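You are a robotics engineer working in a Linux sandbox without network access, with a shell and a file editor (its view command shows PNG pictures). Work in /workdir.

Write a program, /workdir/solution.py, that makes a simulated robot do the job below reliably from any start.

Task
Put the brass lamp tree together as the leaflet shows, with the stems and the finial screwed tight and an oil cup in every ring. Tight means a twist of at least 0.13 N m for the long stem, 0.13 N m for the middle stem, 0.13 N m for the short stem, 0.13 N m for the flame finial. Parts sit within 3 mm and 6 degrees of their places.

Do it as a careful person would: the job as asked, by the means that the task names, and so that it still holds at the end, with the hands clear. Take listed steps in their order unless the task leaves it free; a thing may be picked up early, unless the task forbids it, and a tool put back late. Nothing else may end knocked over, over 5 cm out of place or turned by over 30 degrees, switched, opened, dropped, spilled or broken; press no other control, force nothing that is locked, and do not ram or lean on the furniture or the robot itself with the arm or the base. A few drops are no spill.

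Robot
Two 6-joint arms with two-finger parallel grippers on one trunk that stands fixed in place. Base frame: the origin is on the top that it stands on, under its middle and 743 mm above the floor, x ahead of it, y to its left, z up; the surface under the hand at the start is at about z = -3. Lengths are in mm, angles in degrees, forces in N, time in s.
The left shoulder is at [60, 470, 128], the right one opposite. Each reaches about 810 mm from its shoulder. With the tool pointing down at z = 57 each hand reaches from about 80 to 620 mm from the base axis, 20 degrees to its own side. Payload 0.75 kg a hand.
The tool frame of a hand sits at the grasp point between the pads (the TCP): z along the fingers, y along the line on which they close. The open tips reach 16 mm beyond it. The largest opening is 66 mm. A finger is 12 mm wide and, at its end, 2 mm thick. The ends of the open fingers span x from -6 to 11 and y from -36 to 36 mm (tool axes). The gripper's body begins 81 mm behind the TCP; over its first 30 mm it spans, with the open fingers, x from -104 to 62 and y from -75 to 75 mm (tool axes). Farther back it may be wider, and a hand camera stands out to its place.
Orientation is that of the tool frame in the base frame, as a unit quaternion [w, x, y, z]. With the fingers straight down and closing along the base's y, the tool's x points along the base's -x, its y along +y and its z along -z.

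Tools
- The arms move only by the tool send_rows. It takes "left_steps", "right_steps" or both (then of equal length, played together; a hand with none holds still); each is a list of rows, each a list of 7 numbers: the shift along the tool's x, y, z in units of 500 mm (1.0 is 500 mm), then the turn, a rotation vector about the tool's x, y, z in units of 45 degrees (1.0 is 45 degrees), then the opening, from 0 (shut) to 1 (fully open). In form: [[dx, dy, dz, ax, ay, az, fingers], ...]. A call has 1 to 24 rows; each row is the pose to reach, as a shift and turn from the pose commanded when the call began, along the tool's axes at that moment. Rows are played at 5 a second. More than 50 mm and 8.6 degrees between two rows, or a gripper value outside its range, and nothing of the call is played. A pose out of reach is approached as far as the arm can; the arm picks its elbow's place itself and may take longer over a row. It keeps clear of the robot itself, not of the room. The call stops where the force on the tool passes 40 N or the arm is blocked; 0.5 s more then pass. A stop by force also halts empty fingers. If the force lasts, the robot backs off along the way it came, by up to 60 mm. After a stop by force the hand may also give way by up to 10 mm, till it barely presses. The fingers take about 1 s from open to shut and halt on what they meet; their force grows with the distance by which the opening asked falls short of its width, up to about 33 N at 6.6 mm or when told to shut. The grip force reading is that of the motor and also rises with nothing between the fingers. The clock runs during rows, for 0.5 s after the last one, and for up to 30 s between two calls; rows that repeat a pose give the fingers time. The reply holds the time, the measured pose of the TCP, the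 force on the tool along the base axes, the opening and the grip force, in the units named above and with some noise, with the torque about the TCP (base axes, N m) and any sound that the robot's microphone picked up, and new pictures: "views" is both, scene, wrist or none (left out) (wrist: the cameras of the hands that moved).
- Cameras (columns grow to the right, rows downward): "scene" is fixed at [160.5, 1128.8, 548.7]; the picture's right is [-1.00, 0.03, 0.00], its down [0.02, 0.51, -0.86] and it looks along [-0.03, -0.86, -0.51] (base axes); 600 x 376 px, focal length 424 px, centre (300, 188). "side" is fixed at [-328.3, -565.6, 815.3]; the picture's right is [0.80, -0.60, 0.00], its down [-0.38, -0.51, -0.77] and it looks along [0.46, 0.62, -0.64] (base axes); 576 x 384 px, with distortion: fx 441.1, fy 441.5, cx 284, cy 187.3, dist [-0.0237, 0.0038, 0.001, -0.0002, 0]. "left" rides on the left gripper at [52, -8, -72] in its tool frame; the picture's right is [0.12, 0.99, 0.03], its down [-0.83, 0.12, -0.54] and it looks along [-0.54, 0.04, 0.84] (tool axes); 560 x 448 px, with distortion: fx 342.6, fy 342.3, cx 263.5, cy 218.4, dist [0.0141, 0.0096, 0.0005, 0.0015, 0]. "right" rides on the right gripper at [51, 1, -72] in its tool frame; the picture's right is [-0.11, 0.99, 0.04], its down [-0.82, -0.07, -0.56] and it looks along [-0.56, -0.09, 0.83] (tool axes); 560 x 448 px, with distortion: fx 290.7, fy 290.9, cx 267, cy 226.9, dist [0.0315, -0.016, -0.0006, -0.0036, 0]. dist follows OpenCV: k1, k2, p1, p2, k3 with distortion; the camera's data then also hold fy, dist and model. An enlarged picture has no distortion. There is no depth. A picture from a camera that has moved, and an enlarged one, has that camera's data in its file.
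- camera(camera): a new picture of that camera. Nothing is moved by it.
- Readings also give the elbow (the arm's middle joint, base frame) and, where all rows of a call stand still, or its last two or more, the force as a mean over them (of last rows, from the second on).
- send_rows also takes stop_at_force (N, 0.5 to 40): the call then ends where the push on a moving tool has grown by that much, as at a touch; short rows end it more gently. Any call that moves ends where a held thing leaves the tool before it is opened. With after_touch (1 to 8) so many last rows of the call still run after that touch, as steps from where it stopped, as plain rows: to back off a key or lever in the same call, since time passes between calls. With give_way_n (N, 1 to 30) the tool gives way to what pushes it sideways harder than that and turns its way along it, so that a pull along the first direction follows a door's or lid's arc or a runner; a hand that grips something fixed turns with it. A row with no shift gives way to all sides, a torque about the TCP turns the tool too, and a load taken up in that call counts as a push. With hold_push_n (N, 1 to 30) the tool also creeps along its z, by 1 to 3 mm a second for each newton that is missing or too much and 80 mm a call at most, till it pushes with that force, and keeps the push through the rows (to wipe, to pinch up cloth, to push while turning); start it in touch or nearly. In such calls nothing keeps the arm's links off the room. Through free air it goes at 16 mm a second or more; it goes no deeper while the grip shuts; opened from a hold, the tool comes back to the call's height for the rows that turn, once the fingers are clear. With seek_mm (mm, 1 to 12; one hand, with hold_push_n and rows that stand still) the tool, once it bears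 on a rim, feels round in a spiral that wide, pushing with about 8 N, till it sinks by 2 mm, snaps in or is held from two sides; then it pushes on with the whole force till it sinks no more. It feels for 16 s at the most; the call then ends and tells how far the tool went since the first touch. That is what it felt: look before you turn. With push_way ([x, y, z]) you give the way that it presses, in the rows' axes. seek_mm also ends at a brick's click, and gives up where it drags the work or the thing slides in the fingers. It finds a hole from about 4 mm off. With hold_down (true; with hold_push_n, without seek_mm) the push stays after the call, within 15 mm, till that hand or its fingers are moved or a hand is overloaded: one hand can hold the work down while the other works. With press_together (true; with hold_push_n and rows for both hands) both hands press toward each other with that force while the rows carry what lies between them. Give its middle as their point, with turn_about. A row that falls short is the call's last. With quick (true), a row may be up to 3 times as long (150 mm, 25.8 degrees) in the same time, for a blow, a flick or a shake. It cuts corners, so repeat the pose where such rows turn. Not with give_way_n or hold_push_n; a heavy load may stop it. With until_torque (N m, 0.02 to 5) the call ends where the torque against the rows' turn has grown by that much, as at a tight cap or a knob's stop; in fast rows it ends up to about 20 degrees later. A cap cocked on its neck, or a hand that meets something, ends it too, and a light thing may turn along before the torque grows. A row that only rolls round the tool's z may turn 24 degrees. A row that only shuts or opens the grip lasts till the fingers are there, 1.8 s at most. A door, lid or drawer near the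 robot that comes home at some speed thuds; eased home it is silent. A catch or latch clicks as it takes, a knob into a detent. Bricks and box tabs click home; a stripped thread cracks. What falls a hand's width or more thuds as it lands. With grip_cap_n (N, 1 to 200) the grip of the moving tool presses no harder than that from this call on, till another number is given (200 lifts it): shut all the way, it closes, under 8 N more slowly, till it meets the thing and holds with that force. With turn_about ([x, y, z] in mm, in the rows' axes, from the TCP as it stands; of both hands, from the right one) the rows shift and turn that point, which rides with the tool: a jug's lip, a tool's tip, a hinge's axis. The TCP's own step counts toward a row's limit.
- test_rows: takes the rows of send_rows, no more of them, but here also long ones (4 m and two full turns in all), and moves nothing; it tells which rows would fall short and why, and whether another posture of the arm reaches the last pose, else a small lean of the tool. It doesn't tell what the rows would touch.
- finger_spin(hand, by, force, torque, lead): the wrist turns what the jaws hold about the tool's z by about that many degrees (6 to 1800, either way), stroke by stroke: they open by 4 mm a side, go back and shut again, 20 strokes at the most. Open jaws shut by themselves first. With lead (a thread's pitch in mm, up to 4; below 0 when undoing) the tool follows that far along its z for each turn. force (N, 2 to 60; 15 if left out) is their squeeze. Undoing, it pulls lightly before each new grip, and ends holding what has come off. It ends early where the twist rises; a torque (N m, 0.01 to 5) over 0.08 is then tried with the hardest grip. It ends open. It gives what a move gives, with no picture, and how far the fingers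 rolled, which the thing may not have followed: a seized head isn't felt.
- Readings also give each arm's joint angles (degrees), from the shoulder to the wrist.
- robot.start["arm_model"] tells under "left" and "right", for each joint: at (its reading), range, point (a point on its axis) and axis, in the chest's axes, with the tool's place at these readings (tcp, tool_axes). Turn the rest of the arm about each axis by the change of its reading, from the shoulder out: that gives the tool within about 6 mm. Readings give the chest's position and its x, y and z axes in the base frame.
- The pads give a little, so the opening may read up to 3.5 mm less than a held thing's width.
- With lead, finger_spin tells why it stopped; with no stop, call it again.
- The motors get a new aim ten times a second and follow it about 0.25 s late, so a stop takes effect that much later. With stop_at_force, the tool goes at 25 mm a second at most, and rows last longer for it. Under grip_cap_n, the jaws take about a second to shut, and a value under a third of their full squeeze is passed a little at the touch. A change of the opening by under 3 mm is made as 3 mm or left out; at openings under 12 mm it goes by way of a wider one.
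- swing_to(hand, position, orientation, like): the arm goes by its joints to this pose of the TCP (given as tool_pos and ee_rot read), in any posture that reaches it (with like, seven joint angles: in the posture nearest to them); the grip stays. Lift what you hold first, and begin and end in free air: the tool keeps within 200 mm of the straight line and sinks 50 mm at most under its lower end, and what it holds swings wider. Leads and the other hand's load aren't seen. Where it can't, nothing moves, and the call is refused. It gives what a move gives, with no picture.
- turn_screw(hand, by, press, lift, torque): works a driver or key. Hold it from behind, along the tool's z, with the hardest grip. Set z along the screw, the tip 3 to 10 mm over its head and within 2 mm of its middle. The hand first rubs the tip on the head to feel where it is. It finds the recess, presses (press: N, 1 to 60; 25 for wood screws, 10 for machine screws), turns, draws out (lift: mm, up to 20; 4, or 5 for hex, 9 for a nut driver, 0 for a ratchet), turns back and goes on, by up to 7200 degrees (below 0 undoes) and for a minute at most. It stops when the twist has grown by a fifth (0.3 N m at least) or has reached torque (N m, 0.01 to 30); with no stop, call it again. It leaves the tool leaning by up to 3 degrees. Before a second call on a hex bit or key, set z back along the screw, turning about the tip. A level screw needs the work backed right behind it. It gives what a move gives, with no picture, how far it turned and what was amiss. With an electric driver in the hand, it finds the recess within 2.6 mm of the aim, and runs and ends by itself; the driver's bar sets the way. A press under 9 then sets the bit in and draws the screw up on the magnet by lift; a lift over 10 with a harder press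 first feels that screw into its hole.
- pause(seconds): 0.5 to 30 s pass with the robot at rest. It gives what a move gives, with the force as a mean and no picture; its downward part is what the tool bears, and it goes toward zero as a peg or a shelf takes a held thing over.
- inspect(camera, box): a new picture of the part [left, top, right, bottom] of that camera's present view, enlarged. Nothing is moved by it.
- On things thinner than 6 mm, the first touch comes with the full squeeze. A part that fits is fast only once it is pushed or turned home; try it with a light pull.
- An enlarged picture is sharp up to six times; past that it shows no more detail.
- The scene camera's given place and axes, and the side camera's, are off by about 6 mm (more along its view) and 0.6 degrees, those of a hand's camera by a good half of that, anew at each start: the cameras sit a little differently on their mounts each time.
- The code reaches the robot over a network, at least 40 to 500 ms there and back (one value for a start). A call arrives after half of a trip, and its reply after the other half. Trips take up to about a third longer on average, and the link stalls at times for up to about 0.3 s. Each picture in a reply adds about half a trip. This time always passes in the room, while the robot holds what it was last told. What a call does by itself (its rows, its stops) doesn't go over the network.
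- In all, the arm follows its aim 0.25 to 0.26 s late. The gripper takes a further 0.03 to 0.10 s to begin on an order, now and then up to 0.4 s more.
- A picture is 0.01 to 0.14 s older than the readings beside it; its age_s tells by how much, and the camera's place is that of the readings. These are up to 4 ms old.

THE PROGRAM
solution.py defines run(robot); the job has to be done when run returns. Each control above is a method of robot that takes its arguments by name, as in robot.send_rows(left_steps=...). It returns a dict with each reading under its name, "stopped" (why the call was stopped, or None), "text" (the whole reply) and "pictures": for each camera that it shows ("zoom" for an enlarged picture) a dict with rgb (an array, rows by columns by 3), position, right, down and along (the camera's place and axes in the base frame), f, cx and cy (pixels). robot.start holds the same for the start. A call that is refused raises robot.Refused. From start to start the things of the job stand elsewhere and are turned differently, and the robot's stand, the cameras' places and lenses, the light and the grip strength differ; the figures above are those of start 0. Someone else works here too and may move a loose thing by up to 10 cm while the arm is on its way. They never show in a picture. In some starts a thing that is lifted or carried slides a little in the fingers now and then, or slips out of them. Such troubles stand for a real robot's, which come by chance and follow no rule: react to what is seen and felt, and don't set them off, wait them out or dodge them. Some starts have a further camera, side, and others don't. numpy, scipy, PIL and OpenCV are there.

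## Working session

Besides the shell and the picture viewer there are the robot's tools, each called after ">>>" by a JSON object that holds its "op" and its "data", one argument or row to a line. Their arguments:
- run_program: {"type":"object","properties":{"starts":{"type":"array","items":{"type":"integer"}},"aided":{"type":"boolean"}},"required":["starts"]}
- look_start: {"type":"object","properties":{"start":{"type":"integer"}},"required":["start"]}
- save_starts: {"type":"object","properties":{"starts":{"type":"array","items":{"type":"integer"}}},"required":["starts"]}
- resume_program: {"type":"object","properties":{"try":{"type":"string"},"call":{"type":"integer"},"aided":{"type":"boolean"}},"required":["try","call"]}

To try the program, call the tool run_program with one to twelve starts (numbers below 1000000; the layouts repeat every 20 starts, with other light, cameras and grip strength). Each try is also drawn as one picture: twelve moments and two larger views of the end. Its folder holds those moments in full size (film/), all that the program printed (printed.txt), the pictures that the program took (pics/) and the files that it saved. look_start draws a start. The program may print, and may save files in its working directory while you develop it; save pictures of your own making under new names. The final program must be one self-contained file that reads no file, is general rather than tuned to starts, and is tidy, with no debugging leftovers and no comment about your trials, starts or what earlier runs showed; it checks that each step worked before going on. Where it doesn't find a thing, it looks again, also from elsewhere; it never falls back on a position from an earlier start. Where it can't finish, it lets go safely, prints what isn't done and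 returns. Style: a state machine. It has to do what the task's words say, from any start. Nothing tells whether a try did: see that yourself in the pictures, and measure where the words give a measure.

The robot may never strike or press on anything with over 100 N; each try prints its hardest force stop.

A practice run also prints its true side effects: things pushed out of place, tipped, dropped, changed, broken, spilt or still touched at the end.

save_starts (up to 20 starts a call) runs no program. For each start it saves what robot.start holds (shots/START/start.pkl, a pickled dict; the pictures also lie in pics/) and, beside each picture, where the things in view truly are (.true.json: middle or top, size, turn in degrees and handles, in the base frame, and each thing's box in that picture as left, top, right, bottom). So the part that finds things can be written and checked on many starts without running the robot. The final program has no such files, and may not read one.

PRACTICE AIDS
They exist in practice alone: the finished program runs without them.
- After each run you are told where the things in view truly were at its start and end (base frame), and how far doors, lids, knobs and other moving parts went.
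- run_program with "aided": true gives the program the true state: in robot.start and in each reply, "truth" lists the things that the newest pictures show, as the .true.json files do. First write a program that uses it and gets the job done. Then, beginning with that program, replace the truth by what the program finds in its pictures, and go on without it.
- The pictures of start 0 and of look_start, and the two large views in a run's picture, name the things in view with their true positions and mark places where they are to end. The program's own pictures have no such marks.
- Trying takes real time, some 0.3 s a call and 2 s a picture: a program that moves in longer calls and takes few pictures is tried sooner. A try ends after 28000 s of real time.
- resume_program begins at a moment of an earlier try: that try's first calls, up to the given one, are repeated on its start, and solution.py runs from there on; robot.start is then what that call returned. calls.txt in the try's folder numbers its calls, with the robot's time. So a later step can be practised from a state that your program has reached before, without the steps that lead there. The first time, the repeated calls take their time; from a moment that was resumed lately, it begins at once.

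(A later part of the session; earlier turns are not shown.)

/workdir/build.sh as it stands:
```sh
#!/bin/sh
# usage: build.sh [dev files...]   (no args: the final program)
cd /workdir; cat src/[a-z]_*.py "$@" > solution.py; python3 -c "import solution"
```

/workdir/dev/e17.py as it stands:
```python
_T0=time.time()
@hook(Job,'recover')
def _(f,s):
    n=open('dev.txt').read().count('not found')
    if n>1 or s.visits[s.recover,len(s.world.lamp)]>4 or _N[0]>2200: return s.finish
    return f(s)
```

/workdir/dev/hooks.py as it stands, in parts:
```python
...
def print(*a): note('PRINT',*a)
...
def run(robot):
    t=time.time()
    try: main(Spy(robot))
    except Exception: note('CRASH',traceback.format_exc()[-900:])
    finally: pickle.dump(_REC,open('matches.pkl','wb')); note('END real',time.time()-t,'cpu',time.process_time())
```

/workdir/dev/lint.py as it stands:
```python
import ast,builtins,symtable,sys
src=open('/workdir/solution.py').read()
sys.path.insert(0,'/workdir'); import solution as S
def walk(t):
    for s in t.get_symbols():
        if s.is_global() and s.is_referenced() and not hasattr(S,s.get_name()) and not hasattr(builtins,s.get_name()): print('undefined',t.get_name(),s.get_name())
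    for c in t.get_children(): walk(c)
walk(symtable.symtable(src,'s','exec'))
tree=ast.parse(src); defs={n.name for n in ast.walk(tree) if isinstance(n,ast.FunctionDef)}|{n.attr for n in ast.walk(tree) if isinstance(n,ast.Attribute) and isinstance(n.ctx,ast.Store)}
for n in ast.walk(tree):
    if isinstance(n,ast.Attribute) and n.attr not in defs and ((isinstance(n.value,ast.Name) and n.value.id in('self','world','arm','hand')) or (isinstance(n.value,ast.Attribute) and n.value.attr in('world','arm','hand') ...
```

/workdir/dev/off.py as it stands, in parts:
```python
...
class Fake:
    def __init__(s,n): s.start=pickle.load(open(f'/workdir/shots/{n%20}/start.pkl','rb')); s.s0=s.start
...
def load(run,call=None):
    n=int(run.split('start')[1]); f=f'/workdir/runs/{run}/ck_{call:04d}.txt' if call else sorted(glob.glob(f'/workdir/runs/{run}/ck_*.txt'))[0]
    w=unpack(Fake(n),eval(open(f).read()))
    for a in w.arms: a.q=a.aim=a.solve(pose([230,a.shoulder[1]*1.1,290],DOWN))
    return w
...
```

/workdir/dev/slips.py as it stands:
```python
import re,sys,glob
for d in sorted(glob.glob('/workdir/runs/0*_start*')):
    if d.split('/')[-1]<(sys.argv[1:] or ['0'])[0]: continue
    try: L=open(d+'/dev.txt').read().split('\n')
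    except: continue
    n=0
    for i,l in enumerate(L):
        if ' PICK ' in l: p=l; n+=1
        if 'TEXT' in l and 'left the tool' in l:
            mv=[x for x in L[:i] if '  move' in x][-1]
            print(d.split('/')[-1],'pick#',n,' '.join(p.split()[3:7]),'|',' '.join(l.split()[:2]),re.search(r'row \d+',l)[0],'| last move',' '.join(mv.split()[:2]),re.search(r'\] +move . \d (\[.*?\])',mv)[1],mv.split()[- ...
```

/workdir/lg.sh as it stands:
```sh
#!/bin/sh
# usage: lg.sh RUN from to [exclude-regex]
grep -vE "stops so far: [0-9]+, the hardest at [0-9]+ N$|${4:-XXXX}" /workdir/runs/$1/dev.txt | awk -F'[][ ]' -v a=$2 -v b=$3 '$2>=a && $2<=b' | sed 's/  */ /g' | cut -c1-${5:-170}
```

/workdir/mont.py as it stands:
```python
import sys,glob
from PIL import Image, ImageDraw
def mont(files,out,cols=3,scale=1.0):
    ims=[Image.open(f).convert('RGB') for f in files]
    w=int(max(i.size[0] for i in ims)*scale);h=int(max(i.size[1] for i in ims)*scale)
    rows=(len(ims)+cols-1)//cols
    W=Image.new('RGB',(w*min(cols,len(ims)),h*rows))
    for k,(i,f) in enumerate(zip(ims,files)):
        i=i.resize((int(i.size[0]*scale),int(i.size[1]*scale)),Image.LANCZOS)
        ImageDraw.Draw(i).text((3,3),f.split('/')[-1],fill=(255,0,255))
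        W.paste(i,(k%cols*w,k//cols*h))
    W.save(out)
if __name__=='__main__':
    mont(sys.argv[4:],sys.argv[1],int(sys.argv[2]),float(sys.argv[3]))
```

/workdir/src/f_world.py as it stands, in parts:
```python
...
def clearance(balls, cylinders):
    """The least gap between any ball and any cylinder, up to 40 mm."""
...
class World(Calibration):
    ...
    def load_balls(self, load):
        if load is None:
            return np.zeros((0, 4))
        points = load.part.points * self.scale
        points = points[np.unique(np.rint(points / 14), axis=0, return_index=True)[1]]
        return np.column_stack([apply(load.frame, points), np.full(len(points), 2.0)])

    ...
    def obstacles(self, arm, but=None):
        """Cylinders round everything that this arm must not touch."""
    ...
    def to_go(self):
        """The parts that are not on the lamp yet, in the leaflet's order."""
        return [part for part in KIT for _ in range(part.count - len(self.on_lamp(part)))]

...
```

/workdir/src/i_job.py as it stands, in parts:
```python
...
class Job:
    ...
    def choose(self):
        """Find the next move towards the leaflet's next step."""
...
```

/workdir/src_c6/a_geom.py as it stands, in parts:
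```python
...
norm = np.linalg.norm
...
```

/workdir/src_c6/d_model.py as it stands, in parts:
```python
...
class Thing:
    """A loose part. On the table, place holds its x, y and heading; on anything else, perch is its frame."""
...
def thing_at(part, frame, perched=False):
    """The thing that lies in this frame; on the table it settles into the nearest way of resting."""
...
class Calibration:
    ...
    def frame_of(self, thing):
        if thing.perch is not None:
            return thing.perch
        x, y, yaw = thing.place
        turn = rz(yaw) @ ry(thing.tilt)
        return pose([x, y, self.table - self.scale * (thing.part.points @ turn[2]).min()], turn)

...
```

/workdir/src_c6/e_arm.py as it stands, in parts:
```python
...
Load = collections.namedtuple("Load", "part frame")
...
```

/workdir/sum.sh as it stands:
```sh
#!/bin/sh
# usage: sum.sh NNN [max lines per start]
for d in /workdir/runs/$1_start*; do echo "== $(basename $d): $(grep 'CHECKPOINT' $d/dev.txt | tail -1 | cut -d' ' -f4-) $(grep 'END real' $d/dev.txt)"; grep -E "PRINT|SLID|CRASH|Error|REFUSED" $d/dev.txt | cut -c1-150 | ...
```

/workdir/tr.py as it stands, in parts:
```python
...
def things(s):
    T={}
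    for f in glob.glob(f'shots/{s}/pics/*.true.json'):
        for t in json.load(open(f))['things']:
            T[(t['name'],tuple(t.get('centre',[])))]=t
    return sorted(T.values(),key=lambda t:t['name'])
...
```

```bash
cd /workdir/dev && cat > drops.py <<'E'
from off import *
import time
def trial(run,seed):
    rg=np.random.default_rng(seed); cks=sorted(glob.glob(f'/workdir/runs/{run}/ck_*.txt'))[1:-1]
    w=load(run,int(rg.choice(cks)[-8:-4])); j=Job.__new__(Job); W=S.World; S.World=lambda r:w; j.__init__(None); S.World=W
    if not w.lamp or not w.to_go(): return
    j.tight=set(l.part for l in w.lamp); part=w.to_go()[0]; T=[t for t in w.things if t.part is part]
    if not T: return
    t=T[0]; w.things=[x for x in w.things if x.part is not part]
    for k in range(50):
        s=rg.random(); xy=t.place[:2]*(1-s)+w.site*s+rg.normal(0,40,2); n=Thing(part,rg.choice(part.tilts),[*xy,rg.random()*360])
        ob=w.obstacles(None); ob=ob[ob[:,4]>w.table]
        if clearance(w.load_balls(Load(part,w.frame_of(n))),ob)>0: break
    w.things.append(n); out=[]
    for k in range(5):
        st=j.choose(); m=j.move
        if m.arm is None: out.append('NO MOVE'); break
        out.append('%s%.0f'%(m.arm.side[0],m.cost))
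        if m.final: break
        w.things.remove(m.thing); w.things.append(thing_at(m.thing.part,m.target))
    if 'NO MOVE' in out or len(out)>3 or max(float(o[1:]) for o in out)>130: print(run[9:],seed,part.name,round(n.tilt),n.place.round(),'d',round(norm(xy-w.site)),*out,flush=True)
    return 1
if __name__=='__main__':
    print(sum(trial(r,s) or 0 for r in sys.argv[3:] for s in range(int(sys.argv[1]),int(sys.argv[2]))),'trials')
E
(timeout 550 python3 drops.py 0 30 029_start103 029_start105 > /tmp/d1.txt 2>&1 &  timeout 550 python3 drops.py 30 60 029_start114 029_start119 > /tmp/d2.txt 2>&1; wait); cat /tmp/d1.txt /tmp/d2.txt
```

```text
60 trials
60 trials
```

```bash
cd /workdir && ./build.sh dev/hooks.py dev/e17.py && python3 dev/lint.py; cd dev; timeout 300 python3 sim.py 029_start112 029_start116
```

```text
undefined top self
undefined top load
112 [289. 126.] 27 moves 82s aside1 small cup@391,67:31; aside1 large cup@411,140:33
116 [262. 129.] 25 moves 72s aside1 finial@384,64:36
```

>>> {"op": "run_program", "data": {
  "starts": [120,121,122,124,126,127,128,129,130,131,132,133]
}}

```text
start 120: the program ran to its end; ended at 926 s after 516 calls; force stops 0; side effects: none; picture: runs/030_start120/film.png
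truly, at the start (base frame, mm): lamp foot middle [239.0, 145.0, 35.0], turned -100.0 degrees; drip dish middle [218.0, 295.0, 5.0], turned -81.0 degrees; lamp collar middle [70.0, -115.0, 5.0], turned 73.0 degrees; large lamp cross middle [278.0, 475.0, 3.0], turned -111.0 degrees; large oil cup middle [152.0, 635.0, 11.0], turned 38.0 degrees; large oil cup middle [253.0, -220.0, 11.0], turned -114.0 degrees; large oil cup middle [416.0, 515.0, 11.0], turned -126.0 degrees; large oil cup middle [366.0, -55.0, 11.0], turned -13.0 degrees; small lamp cross middle [238.0, -21.0, 3.0], turned -30.0 degrees; small oil cup middle [377.0, -304.0, 11.0], turned -123.0 degrees; small oil cup middle [427.0, 142.0, 11.0], turned 165.0 degrees; small oil cup middle [372.0, -176.0, 11.0], turned 172.0 degrees; small oil cup middle [315.0, -289.0, 11.0], turned -38.0 degrees; crown dish middle [137.0, -196.0, 3.0], turned 41.0 degrees; long stem middle [460.0, -185.0, 14.0], turned -160.0 degrees; middle stem middle [429.0, 246.0, 12.0], turned 171.0 degrees
truly, at the end (base frame, mm): lamp foot middle [290.0, 125.0, 35.0], turned -101.0 degrees; drip dish middle [229.0, 140.0, 22.0], turned 115.0 degrees; lamp collar middle [70.0, -115.0, 5.0], turned 73.0 degrees; large lamp cross middle [278.0, 475.0, 3.0], turned -111.0 degrees; large oil cup middle [152.0, 635.0, 11.0], turned 38.0 degrees; large oil cup middle [253.0, -220.0, 11.0], turned -114.0 degrees; large oil cup middle [416.0, 515.0, 11.0], turned -126.0 degrees; large oil cup middle [366.0, -55.0, 11.0], turned -13.0 degrees; small lamp cross middle [238.0, -21.0, 3.0], turned -30.0 degrees; small oil cup middle [377.0, -304.0, 11.0], turned -123.0 degrees; small oil cup middle [427.0, 142.0, 11.0], turned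 165.0 degrees; small oil cup middle [372.0, -176.0, 11.0], turned 172.0 degrees; small oil cup middle [315.0, -289.0, 11.0], turned -38.0 degrees; crown dish middle [137.0, -196.0, 3.0], turned 41.0 degrees; long stem middle [460.0, -185.0, 14.0], turned -160.0 degrees; middle stem middle [429.0, 246.0, 12.0], turned 171.0 degrees

start 121: the simulator could not run this start; take another

start 122: the simulator could not run this start; take another

start 124: the simulator could not run this start; take another

start 126: the simulator could not run this start; take another

start 127: the program ran to its end; ended at 1870 s after 1203 calls; force stops 0; side effects: lt small cross on the floor; picture: runs/030_start127/film.png
truly, at the start (base frame, mm): lamp foot middle [271.0, 127.0, 34.0], turned -101.0 degrees; drip dish middle [259.0, 296.0, 4.0], turned -128.0 degrees; lamp collar middle [176.0, -192.0, 4.0], turned -150.0 degrees; large lamp cross middle [459.0, 408.0, 2.0], turned -99.0 degrees; large oil cup middle [392.0, -341.0, 10.0], turned -60.0 degrees; large oil cup middle [446.0, 630.0, 10.0], turned -9.0 degrees; large oil cup middle [102.0, -143.0, 10.0], turned 164.0 degrees; large oil cup middle [305.0, -164.0, 10.0], turned 28.0 degrees; small lamp cross middle [228.0, -5.0, 2.0], turned -69.0 degrees; small oil cup middle [423.0, 265.0, 10.0], turned -165.0 degrees; small oil cup middle [20.0, -95.0, 10.0], turned 62.0 degrees; small oil cup middle [219.0, 668.0, 10.0], turned 131.0 degrees; small oil cup middle [34.0, -291.0, 10.0], turned 19.0 degrees; crown dish middle [298.0, -286.0, 2.0], turned -83.0 degrees; long stem middle [359.0, 49.0, 13.0], turned -111.0 degrees; middle stem middle [351.0, -70.0, 12.0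], turned 6.0 degrees
truly, at the end (base frame, mm): lamp foot middle [269.0, 131.0, 34.0], turned -100.0 degrees; drip dish middle [270.0, 130.0, 39.0], turned 86.0 degrees; lamp collar middle [269.0, 130.0, 53.0], turned 159.0 degrees; large lamp cross middle [269.0, 131.0, 132.0], turned -91.0 degrees; large oil cup middle [271.0, 214.0, 143.0], turned 2.0 degrees; large oil cup middle [186.0, 132.0, 143.0], turned -144.0 degrees; large oil cup middle [352.0, 129.0, 143.0], turned -83.0 degrees; large oil cup middle [268.0, 48.0, 143.0], turned 45.0 degrees; small lamp cross middle [-220.0, 285.0, -738.0], turned -34.0 degrees; small oil cup middle [423.0, 265.0, 10.0], turned -165.0 degrees; small oil cup middle [20.0, -95.0, 10.0], turned 62.0 degrees; small oil cup middle [219.0, 668.0, 10.0], turned 131.0 degrees; small oil cup middle [34.0, -291.0, 10.0], turned 19.0 degrees; crown dish middle [298.0, -286.0, 2.0], turned -83.0 degrees; long stem middle [269.0, 131.0, 104.0], turned 116.0 degrees; middle stem middle [269.0, 131.0, 175.0], turned -124.0 degrees

start 128: the simulator could not run this start; take another

start 129: the simulator could not run this start; take another

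start 130: the program ran to its end; ended at 710 s after 435 calls; force stops 0; side effects: none; picture: runs/030_start130/film.png
truly, at the start (base frame, mm): lamp foot middle [319.0, -121.0, 28.0], turned -71.0 degrees; drip dish middle [306.0, 46.0, -2.0], turned -84.0 degrees; lamp collar middle [394.0, -218.0, -2.0], turned 142.0 degrees; large lamp cross middle [285.0, 222.0, -4.0], turned -24.0 degrees; large oil cup middle [77.0, 251.0, 3.0], turned 90.0 degrees; large oil cup middle [220.0, -451.0, 3.0], turned 108.0 degrees; large oil cup middle [424.0, -380.0, 3.0], turned 131.0 degrees; large oil cup middle [461.0, -55.0, 3.0], turned -70.0 degrees; small lamp cross middle [275.0, -271.0, -4.0], turned -6.0 degrees; small oil cup middle [583.0, -374.0, 3.0], turned -63.0 degrees; small oil cup middle [466.0, -229.0, 3.0], turned 23.0 degrees; small oil cup middle [442.0, 446.0, 3.0], turned 56.0 degrees; small oil cup middle [180.0, -142.0, 3.0], turned -37.0 degrees; crown dish middle [215.0, -549.0, -4.0], turned 152.0 degrees; long stem middle [165.0, -19.0, 6.0], turned -28.0 degrees; middle stem middle [459.0, -322.0, 5.0], turned -8.0 degrees
truly, at the end (base frame, mm): lamp foot middle [369.0, -106.0, 28.0], turned -72.0 degrees; drip dish middle [313.0, -119.0, 16.0], turned -77.0 degrees; lamp collar middle [394.0, -218.0, -2.0], turned 142.0 degrees; large lamp cross middle [285.0, 222.0, -4.0], turned -24.0 degrees; large oil cup middle [77.0, 251.0, 3.0], turned 90.0 degrees; large oil cup middle [220.0, -451.0, 3.0], turned 108.0 degrees; large oil cup middle [424.0, -380.0, 3.0], turned 131.0 degrees; large oil cup middle [461.0, -55.0, 3.0], turned -70.0 degrees; small lamp cross middle [275.0, -271.0, -4.0], turned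 -6.0 degrees; small oil cup middle [583.0, -374.0, 3.0], turned -63.0 degrees; small oil cup middle [466.0, -229.0, 3.0], turned 23.0 degrees; small oil cup middle [442.0, 446.0, 3.0], turned 56.0 degrees; small oil cup middle [180.0, -142.0, 3.0], turned -37.0 degrees; crown dish middle [215.0, -549.0, -4.0], turned 152.0 degrees; long stem middle [165.0, -19.0, 6.0], turned -28.0 degrees; middle stem middle [459.0, -322.0, 5.0], turned -8.0 degrees

start 131: the simulator could not run this start; take another

start 132: the simulator could not run this start; take another

start 133: the simulator could not run this start; take another
```

```bash
cd /workdir; ls -d runs/030*; df -h /workdir | tail -1; du -sh runs; ./sum.sh 030 8 2>&1 | cut -c1-170; python3 dev/slips.py 030
```

```text
runs/030_start120
runs/030_start121
runs/030_start122
runs/030_start124
runs/030_start126
runs/030_start127
runs/030_start128
runs/030_start129
runs/030_start130
runs/030_start131
runs/030_start132
runs/030_start133
/dev/vda        252G  7.5G   74G  10% /
6.0G	runs
== 030_start120: site [516 t926] END real 946.04 cpu 80.66
[128 t192] SLID drip dish [ 1.5 -0.1 -2.9 -0.2 -0.3  0. ]
[146 t225] PRINT Trouble: the drip dish is not seated
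[301 t539] PRINT Trouble: not found: drip dish
[374 t639] PRINT Trouble: the right arm did not get where it was sent
[515 t920] PRINT Trouble: not found: drip dish
[516 t926] PRINT Not done: foot not on, drip dish not on, collar not on, long stem not on, large cross not on, large cup not on, large cup not on, lar
== 030_start121: ON 15 small cup 
[133 t218] PRINT Trouble: the left arm was stopped: stopped in row 8 (left hand): the held thing left the tool; the commanded pose is now the measured
[189 t330] PRINT Trouble: the left arm was stopped: stopped in row 7 (left hand): the held thing left the tool; the commanded pose is now the measured
[224 t402] SLID drip dish [ 1.8 -0.1 -3.1 -0.3 -0.2 -0. ]
[257 t467] PRINT Trouble: the collar has slipped
[991 t1680] PRINT Trouble: the fingers missed the short stem
[1010 t1734] SLID short stem [ 0.1 -1.5  1.5  2.3  0.4 -3.4]
== 030_start122: ON 17 crown dish 
[218 t322] PRINT Trouble: the collar is not seated
[482 t682] SLID large cross [ 0.1  1.1 -0.2 -3.8  0.3 -1.4]
[1214 t1808] PRINT Trouble: the finial is not where it was
== 030_start124: ON 17 crown dish 
[175 t275] PRINT Trouble: the collar has slipped
[818 t1270] PRINT Trouble: the small cup is not where it was
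== 030_start126: ON 16 short stem 
[210 t356] PRINT Trouble: the long stem is not where it was
[583 t906] PRINT Trouble: the large cup has slipped
== 030_start127: ON 10 middle stem [1203 t1870] END real 2139.94 cpu 112.42
[720 t1118] SLID small cross [ 0.4  3.  -0.5 -0.   0.9  0.1]
[721 t1124] PRINT Trouble: the left arm was stopped: stopped in row 16 (left hand): the held thing left the tool; the commanded pose is now the measur
[970 t1496] PRINT Trouble: not found: small cross
[1202 t1864] PRINT Trouble: not found: small cross
[1203 t1870] PRINT Not done: small cross not on, small cup not on, small cup not on, small cup not on, small cup not on, short stem not on, crown dish
== 030_start128: ON 15 small cup 
[136 t241] PRINT Trouble: the left arm was stopped: stopped in row 7 (left hand): the held thing left the tool; the commanded pose is now the measured
[188 t357] PRINT Trouble: the fingers missed the collar
[866 t1580] PRINT Trouble: the right arm was stopped: stopped in row 6 (right hand): the held thing left the tool; the commanded pose is now the measu
[927 t1714] PRINT Trouble: the small cup is not where it was
== 030_start129: ON 17 crown dish 
[204 t359] PRINT Trouble: the right arm was stopped: stopped in row 6 (right hand): the held thing left the tool; the commanded pose is now the measur
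[218 t387] PRINT Trouble: the right arm was stopped: stopped in row 7 (right hand): the held thing left the tool; the commanded pose is now the measur
[438 t738] SLID large cross [ 1.  -1.2 -1.5  4.   0.4  1.1]
== 030_start130: site [435 t710] END real 775.37 cpu 69.06
[141 t202] PRINT Trouble: the drip dish is not seated
[293 t460] PRINT Trouble: not found: drip dish
[434 t706] PRINT Trouble: not found: drip dish
[435 t710] PRINT Not done: foot not on, drip dish not on, collar not on, long stem not on, large cross not on, large cup not on, large cup not on, lar
== 030_start131: ON 15 small cup 
[692 t1320] SLID small cross [ 1.7 -0.  -3.1 -0.1 -0.2  0.2]
== 030_start132: ON 16 short stem 
== 030_start133: ON 17 crown dish 
[396 t574] PRINT Trouble: the large cross is not where it was
[405 t594] PRINT Trouble: the left arm was stopped: stopped in row 8 (left hand): the held thing left the tool; the commanded pose is now the measured
030_start121 pick# 2 left finial 85.60 [426.1 | [133 t218] row 8 | last move [131 t214] [401.   80.8  14.7] 39.60
030_start121 pick# 4 left drip dish 0 | [189 t330] row 7 | last move [187 t326] [252.2 252.4  13.5] 37.80
030_start127 pick# 15 left small cross 0 | [721 t1124] row 16 | last move [718 t1118] [ 38.9 163.4  58.6] 28.60
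030_start128 pick# 2 left drip dish 0 | [136 t241] row 7 | last move [134 t236] [293.2 184.4  17.4] 37.70
030_start128 pick# 19 right small cup 0 | [866 t1580] row 6 | last move [864 t1576] [ 348.1 -189.4   75.1] 32.90
030_start129 pick# 6 right long stem 0 | [204 t359] row 6 | last move [202 t356] [ 359.5 -519.5  112.2] 28.30
030_start129 pick# 7 right long stem 93.70 | [218 t387] row 7 | last move [216 t382] [ 289.8 -542.4   21.2] 48.50
030_start133 pick# 7 left large cup 0 | [405 t594] row 8 | last move [403 t590] [431.8 113.8  26.9] 59.80
```

```bash
cd /workdir && ./lg.sh 030_start120 108 147 "identify" 160 | tail -32; echo; ./lg.sh 030_start130 108 142 "identify" 160 | tail -30; ls runs/030_start120/m01[0-4]*.jpg runs/030_start130/m01[0-4]*.jpg | xargs -n1 basename | tr '\n' ' '
```

```text
[120 t180] move l 1 [220.2 296.4 18.6] err [0.7 0.4 1.2] dq [ 0.27 -0.34 0.06 -0.14 0.01 0.65] F [-1.1, -0.1, -6.2] w 39.00
[122 t184] move l 4 [221.1 296.3 65.3] err [-1.5 0.7 -2.3] dq [-0.02 0.21 0.33 -0.18 -0.25 0.34] F [-0.2, -1.2, -9.2] w 22.60
[123 t184] match left drip dish 0.88 at [217.5 293.8 40.9] off [ 0.5 -0.1 0.1 -0.3 -0.1 0. ]
[124 t184] match left drip dish 0.70 at [218. 293.7 40.9] off [-0.1 -1.4 1. -4.4 -0.4 0. ]
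[124 t184] in hand [ 2.5 0.2 14.6] axis [ -0.1 -0.1 -57.3] w 22.60
[126 t192] move l 2 [241.1 140.2 119.6] err [ 2.1 0.3 -0.4] dq [ 0.08 0.23 -0.22 0.45 0.12 -0.09] F [-3.9, 9.6, -4.9] w 22.60
[127 t192] match left drip dish 0.89 at [243.7 143.1 95.2] off [-0.2 0.9 1.8 -0.3 -0.1 -0. ]
[128 t192] match left drip dish 0.73 at [243.6 144. 97. ] off [-0.5 0. 0.9 -1.2 2.6 -0. ]
[128 t192] in hand [ 4. 0.2 11.7] axis [ 0.2 -0.3 -57.3] w 22.60
[128 t192] SLID drip dish [ 1.5 -0.1 -2.9 -0.2 -0.3 0. ]
[129 t194] move l 2 [241. 138.6 98.7] err [ 0.4 -0.8 2.3] dq [-0.08 -0.11 -0.33 0.15 0.29 -0.22] F [1.4, -0.2, 2.1] w 22.60
[130 t196] move l 1 [241. 138.6 98.7] err [-0.6 0.2 -1.4] dq [-0. 0.03 0.25 -0.13 -0.27 0.25] F [-2.0, 0.3, 0.4] w 22.60
[131 t198] move l 1 [241. 138.6 97.3] err [-0.4 -0.1 0. ] dq [ 0.06 0.03 -0.04 -0.25 0.1 -0.17] F [0.3, -0.8, -4.1] w 22.60
[132 t199] move l 1 [241. 138.6 97.4] err [-0.5 -0.1 0. ] dq [ 0. 0. 0. -0.14 0.05 0.06] F [0.1, -0.3, -3.4] w 22.60
[133 t201] move l 1 [241. 138.6 97.4] err [ 0.5 0.3 -0.3] dq [ 0.02 0.02 0.04 0.13 -0.07 -0.19] F [-0.1, 1.2, -3.6] w 22.60
[134 t202] move l 1 [241.1 138.6 97. ] err [ 1.1 -0.7 -0. ] dq [-0.03 -0. 0.01 0.26 -0.34 0.02] F [1.6, -1.9, -3.7] w 22.60
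[135 t204] move l 1 [241.1 138.6 97. ] err [0.4 0.6 0.2] dq [-0.02 -0.05 0.03 0.23 0.05 -0.1 ] F [1.9, -1.2, -3.0] w 22.60
[136 t205] move l 1 [241. 138.7 97.2] err [-0.3 0.1 -0.1] dq [ 0.01 0.05 -0.05 -0.08 0.15 0.04] F [1.7, -2.1, -3.4] w 22.60
[137 t208] move l 1 [240.9 138.5 83.6] err [-1.5 -0.4 2.8] dq [-0.08 -0.44 0.02 -0.31 0.18 0.56] F [-2.9, 5.7, 0.9] w 22.60
[137 t208] PRESS drip dish rise 43.9 [-0.3 0.2 42.4] -> [-2. -0.1 31.7] F [-2.9, 5.7, 0.9]
[138 t211] move l 3 [241. 138.6 51.7] err [-7.4 -3.4 4.3] dq [-0.85 -0.52 -0.19 -0.84 0.66 0.51] F [-2.3, -1.7, 7.6] w 22.60
[140 t215] move l 4 [234.4 135.3 106. ] err [ 0.2 -0. 2.1] dq [ 0.06 -0.26 -0.09 -0.09 0.13 0.2 ] F [0.3, 0.8, -5.8] w 38.80
[141 t217] STATE check
[142 t217] match left drip dish 0.40 at [241.5 142.6 33.7] off [ 5.5 2.3 1.8 -0. -2.9 0. ]
[143 t220] move l 1 [252.9 140.3 116.3] err [-0.3 -0.8 -0.5] dq [-0.07 0.11 -0.06 -0.05 -0.09 -0.12] F [-5.8, 8.2, -2.9] w 65.70
[144 t220] match left drip dish 0.40 at [241.5 142.6 33.7] off [15.8 -8.6 -1. -3.5 -7.8 0. ]
[145 t225] move l 1 [243.8 154. 116.3] err [ 1.4 -0.9 1.6] dq [ 0.22 0.1 -0.44 -0.21 0.25 0.46] F [5.6, -9.4, 1.8] w 65.70
[146 t225] match left drip dish 0.29 at [241.5 142.6 33.7] off [ 3.9 4.2 -3.5 -3.8 -4.8 0. ]
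[146 t225] PRINT Trouble: the drip dish is not seated
[146 t225] STATE recover
[146 t225] STATE search
[147 t229] move l 1 [233.5 149. 210.8] err [-1.8 1.3 -0.3] dq [-0.15 -0.46 0.61 0.07 -0.28 -0.44] F [-1.6, 1.1, -4.1] w 65.70

[116 t157] move r 2 [310.6 43.3 11.8] err [-1.3 -1.5 0.2] dq [ 0.05 -0.22 0.34 0.03 0.2 0.21] F [0.7, 1.6, 3.6] w 38.00
[117 t158] move r 1 [310.5 43.2 12.4] err [ 0.3 -1.2 -0.3] dq [-0.02 -0.02 0.08 -0.2 0.16 -0.16] F [-4.4, -8.3, -0.2] w 38.00
[118 t160] move r 1 [310.5 43.2 12.2] err [1. 1.1 1.5] dq [ 0.04 0.11 -0.48 -0.26 0.22 0.1 ] F [-5.0, -10.9, -1.7] w 38.00
[119 t161] move r 1 [310.6 43.3 11.8] err [-0.1 1.3 -1.3] dq [ 0.03 0.17 -0.03 0.11 -0.4 -0.36] F [2.1, 7.2, 5.6] w 38.00
[121 t165] move r 4 [312.4 43.5 55.9] err [-1.6 -2.8 -7.6] dq [-0. 0.44 0.56 0.07 0.02 0.14] F [0.1, 2.4, -9.3] w 22.10
[122 t165] match right drip dish 0.86 at [308. 38.9 28.6] off [ 1.3 -0.7 0.2 0.3 -0. -0. ]
[123 t165] match right drip dish 0.79 at [309.3 38.2 28.8] off [-0.3 -0.5 0.1 -1.9 0.5 0. ]
[123 t165] in hand [ 3.9 -0.2 10.7] axis [-10. 0.2 -56.4] w 22.10
[124 t169] move r 2 [ 322.1 -122.7 107.3] err [-1.3 0.5 2.1] dq [ 0.03 -0.51 0.37 0.38 -0.39 -0.61] F [0.5, 1.7, 2.4] w 22.10
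[125 t169] match right drip dish 0.92 at [ 320.2 -124. 89. ] off [-0.2 -0.7 0.6 0.1 0.1 0. ]
[126 t169] match right drip dish 0.75 at [ 319.9 -124.7 89.5] off [ 0.2 0.4 -0.6 -0.6 -0.3 -0. ]
[126 t169] in hand [ 3.9 -0.1 10.6] axis [-10. 0.3 -56.4] w 22.10
[127 t171] move r 2 [ 322.2 -122.8 89.3] err [ 2.6 -1.2 -0.2] dq [-0.33 0.25 -0.36 -0.12 0.34 0.41] F [-1.1, -0.1, 1.0] w 22.10
[128 t172] move r 1 [ 322.5 -122.8 89.1] err [1.3 0.9 0.1] dq [-0.04 0.06 -0.07 -0.02 -0.33 -0.29] F [3.7, 6.0, -2.0] w 22.10
[129 t174] move r 1 [ 322.5 -122.8 89. ] err [-1.1 -0.2 -0. ] dq [ 0.01 -0.04 0.04 0.22 0.19 -0.16] F [0.7, 1.3, -3.4] w 22.10
[130 t175] move r 1 [ 322.5 -122.8 89.1] err [-0.2 0.1 -0.1] dq [-0.02 0.01 0. 0.13 0. 0.21] F [2.5, 2.4, -2.7] w 22.10
[131 t178] move r 1 [ 322.5 -122.5 74.2] err [-0.1 0.6 4.4] dq [ 0.11 -0.65 0.12 -0.11 -0.16 0.03] F [-0.9, -2.2, 4.3] w 22.10
[131 t178] PRESS drip dish rise 43.3 [-0.2 0.2 43. ] -> [-0.3 0.7 32.6] F [-0.9, -2.2, 4.3]
[132 t181] move r 3 [ 322.2 -122.8 43. ] err [-3. 1.5 0.3] dq [ 0.49 0.01 -0.11 -0.2 0.35 0.18] F [-0.4, 0.9, 2.9] w 22.10
[134 t186] move r 4 [ 315.9 -129. 92.5] err [-2.3 0.8 1.7] dq [ 0.3 -0.36 0.18 0.02 -0.02 0.41] F [-0.2, 0.2, -5.6] w 38.00
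[135 t188] STATE check
[136 t188] match right drip dish 0.40 at [ 321.4 -124.6 25.6] off [ 2.8 -9.5 0.3 3.4 -1.3 0. ]
[137 t192] move r 1 [ 339.9 -115.1 120. ] err [1.8 0. 0.3] dq [-0.02 -0.03 -0.04 -0.36 -0.29 0.13] F [-8.7, -8.9, -1.5] w 66.00
[138 t192] match right drip dish 0.20 at [ 321.4 -124.6 25.6] off [ 7.3 2.4 -12.9 3.8 -3.9 0. ]
[140 t202] move r 1 [ 311.9 -106.1 120. ] err [-0.8 -0.9 1.2] dq [ 0.06 -0.04 -0.14 -0.09 0.54 -0.33] F [3.9, 4.1, -1.0] w 66.00
[141 t202] match right drip dish 0.21 at [ 321.4 -124.6 25.6] off [ 9.1 9.7 -7.2 1.6 -3.7 0. ]
[141 t202] PRINT Trouble: the drip dish is not seated
[141 t202] STATE recover
[141 t202] STATE search
[142 t207] move r 1 [ 302. -123.3 224. ] err [0.5 0.7 0. ] dq [-0.07 -0.04 0.02 0.17 -0.28 0.03] F [-1.2, -0.4, -5.8] w 66.00
m0107.jpg m0109.jpg m0111.jpg m0113.jpg m0116.jpg m0123.jpg m0124.jpg m0127.jpg m0128.jpg m0142.jpg m0144.jpg m0146.jpg m0101.jpg m0104.jpg m0106.jpg m0108.jpg m0110.jpg m0122.jpg m0123.jpg m0125.jpg m0126.jpg m0136.jpg m0138.jpg m0141.jpg 
```

```bash
cd /workdir && A=runs/030_start120; B=runs/030_start130; python3 mont.py /tmp/a.jpg 4 0.6 $A/m0113.jpg $A/m0127.jpg $A/m0128.jpg $A/m0142.jpg $B/m0108.jpg $B/m0125.jpg $B/m0126.jpg $B/m0136.jpg; for d in $A $B; do grep -E "match .* foot|SITE" $d/dev.txt | head -6 | sed 's/  */ /g' | cut -c1-150; done; ./lg.sh 030_start120 113 119 identify 150
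```

```text
[107 t149] match left foot 0.98 at [241.1 143.1 -0.8] off [ 0.3 -1. -0. -0.2 0.1 0. ]
[109 t154] match left foot 0.98 at [241.4 142.7 -1.3] off [ 0.1 -0.1 0.1 -0.3 0.2 0. ]
[111 t159] match left foot 0.98 at [241.5 142.6 -1.4] off [-0. 0.4 -0.3 -0.3 -0.1 0. ]
[111 t159] SITE [241.5 142.6] table -1.34 scale 99.13 [ 1.3 -0.4 0.2 -3.6 -0.4 -1.9] [ 0.5 0.3 -0.5 -2.3 0.6 1.4]
[113 t165] match left foot 0.98 at [241.5 142.6 -1.3] off [-0.1 -0.4 0.2 -0.3 0.3 0. ]
[101 t126] match right foot 0.98 at [ 321.1 -124.4 -8.8] off [ 0.3 -0.2 -0.2 -0.4 -0. 0. ]
[104 t135] match right foot 0.97 at [ 321.4 -124.6 -8.9] off [ 0.1 0. 0.1 -0.1 -0.1 0. ]
[106 t140] match right foot 0.98 at [ 321.4 -124.6 -8.9] off [-0. -0. -0.3 -0. -0.1 0. ]
[106 t140] SITE [ 321.4 -124.6] table -8.85 scale 97.49 [ 0.5 -0.2 -0.1 -2.8 -1.9 -1.3] [-0.2 -0.4 0.3 -1.5 -0.1 2.9]
[108 t143] match right foot 0.99 at [ 321.4 -124.6 -8.9] off [ 0.1 0.3 -0.1 0.1 -0. 0. ]
[113 t165] match left foot 0.98 at [241.5 142.6 -1.3] off [-0.1 -0.4 0.2 -0.3 0.3 0. ]
[113 t165] PICK left drip dish 0 [218.7 293.1 -54.2] cost 5.67 leans 0 0 to [241.5 142.6 33.7] FINAL
[115 t172] move l 1 [219.8 296.4 69.1] err [ 1.5 -2.2 0.6] dq [-0.15 0.2 -0.32 0.06 -0.23 -0.32] F [5.1, -6.6, 0.1] w 65.90
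[116 t172] match left drip dish 0.95 at [218.7 293.1 -1.3] off [ 0.8 -0.5 -0.1 -0.3 0.2 0. ]
[117 t175] move l 3 [220.2 296.4 34.6] err [-0.4 1.1 0.2] dq [ 0.11 -0.27 0.24 -0.01 -0.04 0.32] F [0.3, -1.0, 3.5] w 39.00
[118 t176] move l 1 [220.2 296.4 34.7] err [0.4 0.4 0.1] dq [-0.02 -0.05 0.03 0.25 -0.03 -0.19] F [1.9, -0.3, 0.2] w 39.00
[119 t178] move l 2 [220.2 296.4 18.6] err [-2.7 -0.1 -1.8] dq [-0.32 0.39 0.07 -0.31 0.14 -0.4 ] F [0.1, 1.5, 1.6] w 39.00
```

View /tmp/a.jpg

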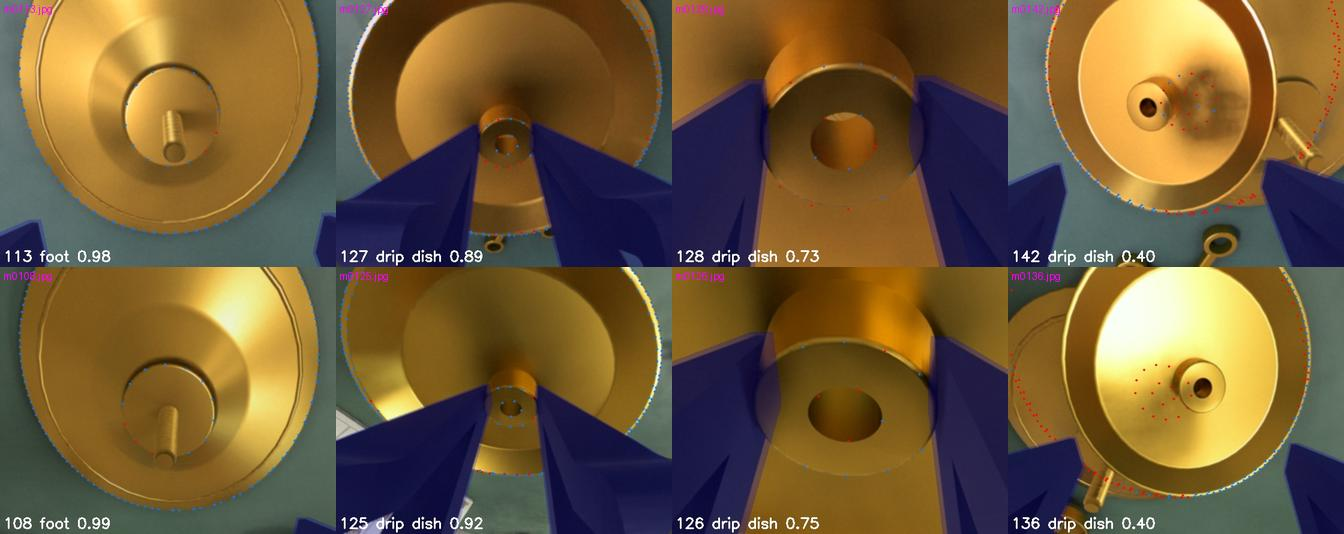

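```bash
cd /workdir && grep -E "PICK.*small cross|SITE" runs/030_start127/dev.txt | sed 's/  */ /g' | cut -c1-140; ./lg.sh 030_start127 718 724 identify 150; echo; ./lg.sh 030_start121 246 258 "identify|move" 150;  ./lg.sh 030_start121 982 991 "identify" 150; echo; ./lg.sh 030_start122 208 219 "identify|move" 150; echo; ./lg.sh 030_start124 164 176 "identify|move" 150; echo; ./lg.sh 030_start126 572 584 "identify|move" 150; echo; ./lg.sh 030_start128 176 189 "identify" 150
```

```text
[113 t148] SITE [269.6 127.7] table -3.64 scale 98.11 [ 0.2 -0.3 0.7 -0.1 -0.5 2.8] [ 0.5 0.2 -0.2 -1. -0.2 2. ]
[381 t548] PICK left small cross 0 [228.1 -3.9 20.7] cost 31.99 leans 0 0 to [ 40. 160. -3.8] 
[712 t1105] PICK left small cross 0 [ 39.8 158.8 15.1] cost 7.37 leans 0 0 to [268.5 132.2 190.2] FINAL
[718 t1118] move l 3 [ 38.9 163.4 58.6] err [-0.5 1.5 -1.6] dq [-0.07 0.08 0.26 -0.06 -0.1 0.49] F [-0.6, -0.9, -8.1] w 28.60
[719 t1118] match left small cross 0.78 at [ 39. 160.4 41. ] off [-2.8 1.6 0.2 -0.3 0.3 -0.3]
[720 t1118] match left small cross 0.62 at [ 36.2 161.9 41.2] off [-0.3 -0.6 0.9 -1.6 0.4 0.3]
[720 t1118] in hand [3.7 0.1 9.2] axis [ -0.7 0.2 -57.3] w 28.60
[720 t1118] SLID small cross [ 0.4 3. -0.5 -0. 0.9 0.1]
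[721 t1124] TEXT send_rows stopped in row 16 (left hand): the held thing left the tool; the commanded pose is now the measured one
[721 t1124] PRINT Trouble: the left arm was stopped: stopped in row 16 (left hand): the held thing left the tool; the commanded pose is now the measur
[721 t1124] STATE recover
[722 t1125] TEXT send_rows heard: thud, thud
[724 t1129] move l 4 [270.7 150.8 296.7] err [-1. 2.4 -0.1] dq [ 0.09 -0.39 0.54 -0.05 0.07 0.1 ] F [-5.3, 8.3, -6.5] w 16.00

[247 t448] match right collar 0.95 at [264.8 64.1 85.2] off [ 0.3 0.6 0.3 -0. 0. -0. ]
[247 t448] in hand [ 3. -0.1 11. ] axis [ -9.5 -0.5 -56.5] w 33.80
[248 t448] match right drip dish 0.91 at [236.8 66.1 27.2] off [ 1.7 2.8 -0.1 -0.4 0.4 0. ]
[249 t448] match right drip dish 0.62 at [238.5 69. 27.1] off [-0.6 2. -4.7 -0.2 -0.8 0. ]
[254 t462] PRESS collar rise 28.1 [ 0.1 -0. 28.7] -> [ 0.7 3.3 24. ] F [-3.2, -14.3, 5.2]
[257 t467] match right collar 0.33 at [266.2 68.7 77. ] off [-1.3 2. 4.4 3.7 3.1 0. ]
[257 t467] PRINT Trouble: the collar has slipped
[257 t467] STATE recover
[983 t1670] move l 2 [204.4 374.9 51.5] err [-0.4 -0.6 0.4] dq [-0.43 -0.02 -0.13 0.17 0.15 -0.32] F [1.3, -0.5, 3.1] w 65.70
[984 t1670] match left short stem 0.92 at [185.8 366.4 9.6] off [-1.2 0.3 -0.1 0.1 -0.2 0.2]
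[985 t1671] TEXT send_rows left hand out of reach, approached as far as the arm can: row 3 (row 3: the arm would meet the robot's body; short by 6.0 m
[985 t1671] move l 3 [183.7 366. 25.4] err [15.8 6.9 20.6] dq [ 2.16 -1.72 -4. 2.11 5.92 -0.88] F [4.5, 0.0, -0.1] w 41.60
[986 t1674] move l 2 [183.7 366. 25.4] err [2.2 0.3 2.1] dq [ 0.04 -0.26 -0.48 0.3 0.52 -0.4 ] F [2.0, 0.0, 3.7] w 41.60
[987 t1675] TEXT send_rows left hand out of reach, approached as far as the arm can: row 2 (row 2: the arm would meet the robot's body; short by 5.0 m
[987 t1675] move l 2 [174.4 361.7 13.1] err [11.5 4.6 14.4] dq [ 1.52 -1.74 -2.61 1.85 4.13 -1.23] F [2.6, 0.6, 3.2] w 41.60
[988 t1676] TEXT send_rows left hand out of reach, approached as far as the arm can: row 2 (row 2: the arm would meet the robot's body; short by 5.0 m
[988 t1676] move l 2 [174.4 361.7 13.1] err [11.5 4.6 14.4] dq [ 1.52 -1.74 -2.61 1.85 4.13 -1.23] F [2.9, 1.5, 4.6] w 41.60
[989 t1677] TEXT send_rows left hand out of reach, approached as far as the arm can: row 2 (row 2: the arm would meet the robot's body; short by 5.0 m
[989 t1677] move l 2 [174.4 361.7 13.1] err [11.5 4.6 14.4] dq [ 1.52 -1.74 -2.61 1.85 4.13 -1.23] F [2.2, -0.3, 4.4] w 41.60
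[990 t1678] TEXT send_rows left hand out of reach, approached as far as the arm can: row 2 (row 2: the arm would meet the robot's body; short by 5.0 m
[990 t1678] move l 2 [174.4 361.7 13.1] err [11.5 4.6 14.4] dq [ 1.52 -1.74 -2.61 1.85 4.13 -1.23] F [3.0, 0.7, 3.4] w 41.60
[991 t1680] PRINT Trouble: the fingers missed the short stem
[991 t1680] STATE recover

[209 t307] PRESS collar rise 27.3 [-0.1 -0.2 28.2] -> [ 0.3 -1.9 13.5] F [-3.9, -10.3, 3.7]
[213 t314] STATE check
[214 t314] match right collar 0.78 at [211.6 -57.2 38.9] off [ 0.9 -1.1 4.8 -0. -1. 0. ]
[216 t317] match right collar 0.76 at [211.6 -57.2 38.9] off [ 1.5 -0.9 4. 2.1 -0.5 0. ]
[218 t322] match right collar 0.86 at [211.6 -57.2 38.9] off [ 1.4 -2.7 5.9 0.3 -0.4 0. ]
[218 t322] PRINT Trouble: the collar is not seated
[218 t322] STATE recover
[218 t322] STATE inspect

[164 t255] match right drip dish 0.91 at [231.2 50.5 21.9] off [ 0.7 0.3 2.6 0.1 0.7 -0. ]
[165 t255] match right drip dish 0.54 at [231.8 50.8 24.4] off [ 0.4 0.8 -2. -0.8 -1.6 0. ]
[171 t268] PRESS collar rise 27.4 [-0. 0.5 26.5] -> [-0.4 2.3 17. ] F [-1.6, -7.2, 6.6]
[175 t275] match right collar 0.28 at [242.8 61.3 79. ] off [ 0.2 1.5 2.5 -6.8 0. 0. ]
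[175 t275] PRINT Trouble: the collar has slipped
[175 t275] STATE recover

[573 t890] STATE check
[574 t890] match right large cup 0.92 at [ 219.2 -183.2 136.9] off [ 0.8 0.9 -0.8 0. 0.6 -0. ]
[574 t890] CHECKPOINT ON 6 large cup
[574 t890] PICK right large cup 0 [ 186.2 -501.8 73.9] cost 16.05 leans 20 20 to [270.2 -18.9 138.2] FINAL
[576 t895] match right large cup 1.00 at [ 186.2 -501.8 -2.9] off [ 0.4 -0.4 -0. -0.4 0. 0. ]
[583 t906] match right large cup 0.49 at [ 184.8 -500.9 42. ] off [-0.8 -0.1 -2.7 0.3 3.6 -0. ]
[583 t906] PRINT Trouble: the large cup has slipped
[583 t906] STATE recover

[176 t330] move l 4 [228.6 63.3 101.4] err [ 1.2 -0.2 2.2] dq [ 0.14 -0.1 -0.28 -0. 0.22 0.3 ] F [0.3, -1.6, -4.5] w 37.70
[177 t332] STATE check
[178 t332] match left drip dish 0.90 at [228.9 67.9 30.7] off [ 0.1 0.6 1.1 -0.1 0.2 0. ]
[178 t332] CHECKPOINT ON 2 drip dish
[179 t337] move l 1 [230. 517. 290.] err [-1.9 -0.2 -1.2] dq [ 0.05 -0.45 0.52 0.04 -0.16 -0.2 ] F [5.3, 0.2, 4.2] w 65.50
[179 t337] PICK right collar 0 [ 169.2 -317.5 -19.7] cost 15.52 leans 10 10 to [228.9 67.9 44.8] FINAL
[180 t342] move r 1 [ 173.3 -323.3 65.2] err [ 1.9 -1.2 2.1] dq [-0.66 -0.15 -0.38 -0.12 0.65 -0.19] F [1.7, -0.6, 4.5] w 65.90
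[181 t342] match right collar 0.96 at [ 169.2 -317.5 -2.7] off [-0.1 -2.2 0.6 -0.8 -0.2 0. ]
[182 t346] move r 3 [ 169.8 -319.9 32.4] err [-1.6 1.1 -0.9] dq [ 0.58 0.17 0.11 0.08 -0.26 -0.12] F [0.4, 1.1, 3.9] w 51.10
[183 t347] move r 1 [ 169.6 -319.7 31.2] err [-0.6 0.3 0.1] dq [-0.03 0.03 -0.03 0.26 0.16 0.15] F [1.1, 2.3, -1.5] w 51.10
[184 t349] move r 1 [ 168.2 -317.6 16.6] err [ 2. -0.5 1.3] dq [-0.37 -0.22 -0.2 -0.31 0.25 -0.17] F [2.8, 0.2, 4.0] w 51.10
[185 t351] move r 1 [ 168.2 -317.6 16.6] err [ 1.8 -0.6 1. ] dq [-0.35 -0.2 -0.14 -0.29 0.16 -0.17] F [1.4, -1.5, 3.6] w 51.10
[186 t353] move r 1 [ 168.4 -317.8 17.8] err [0.6 1.2 0. ] dq [ 0.16 0.02 -0.02 0.08 -0.36 -0.37] F [0.3, 2.6, -0.6] w 51.10
[187 t354] move r 1 [ 168.3 -317.8 17.8] err [-0.5 0.1 0.2] dq [-0.01 -0.12 0.07 0.18 0.03 0.25] F [0.6, 2.7, -1.8] w 51.10
[188 t357] PRINT Trouble: the fingers missed the collar
[188 t357] STATE recover
```

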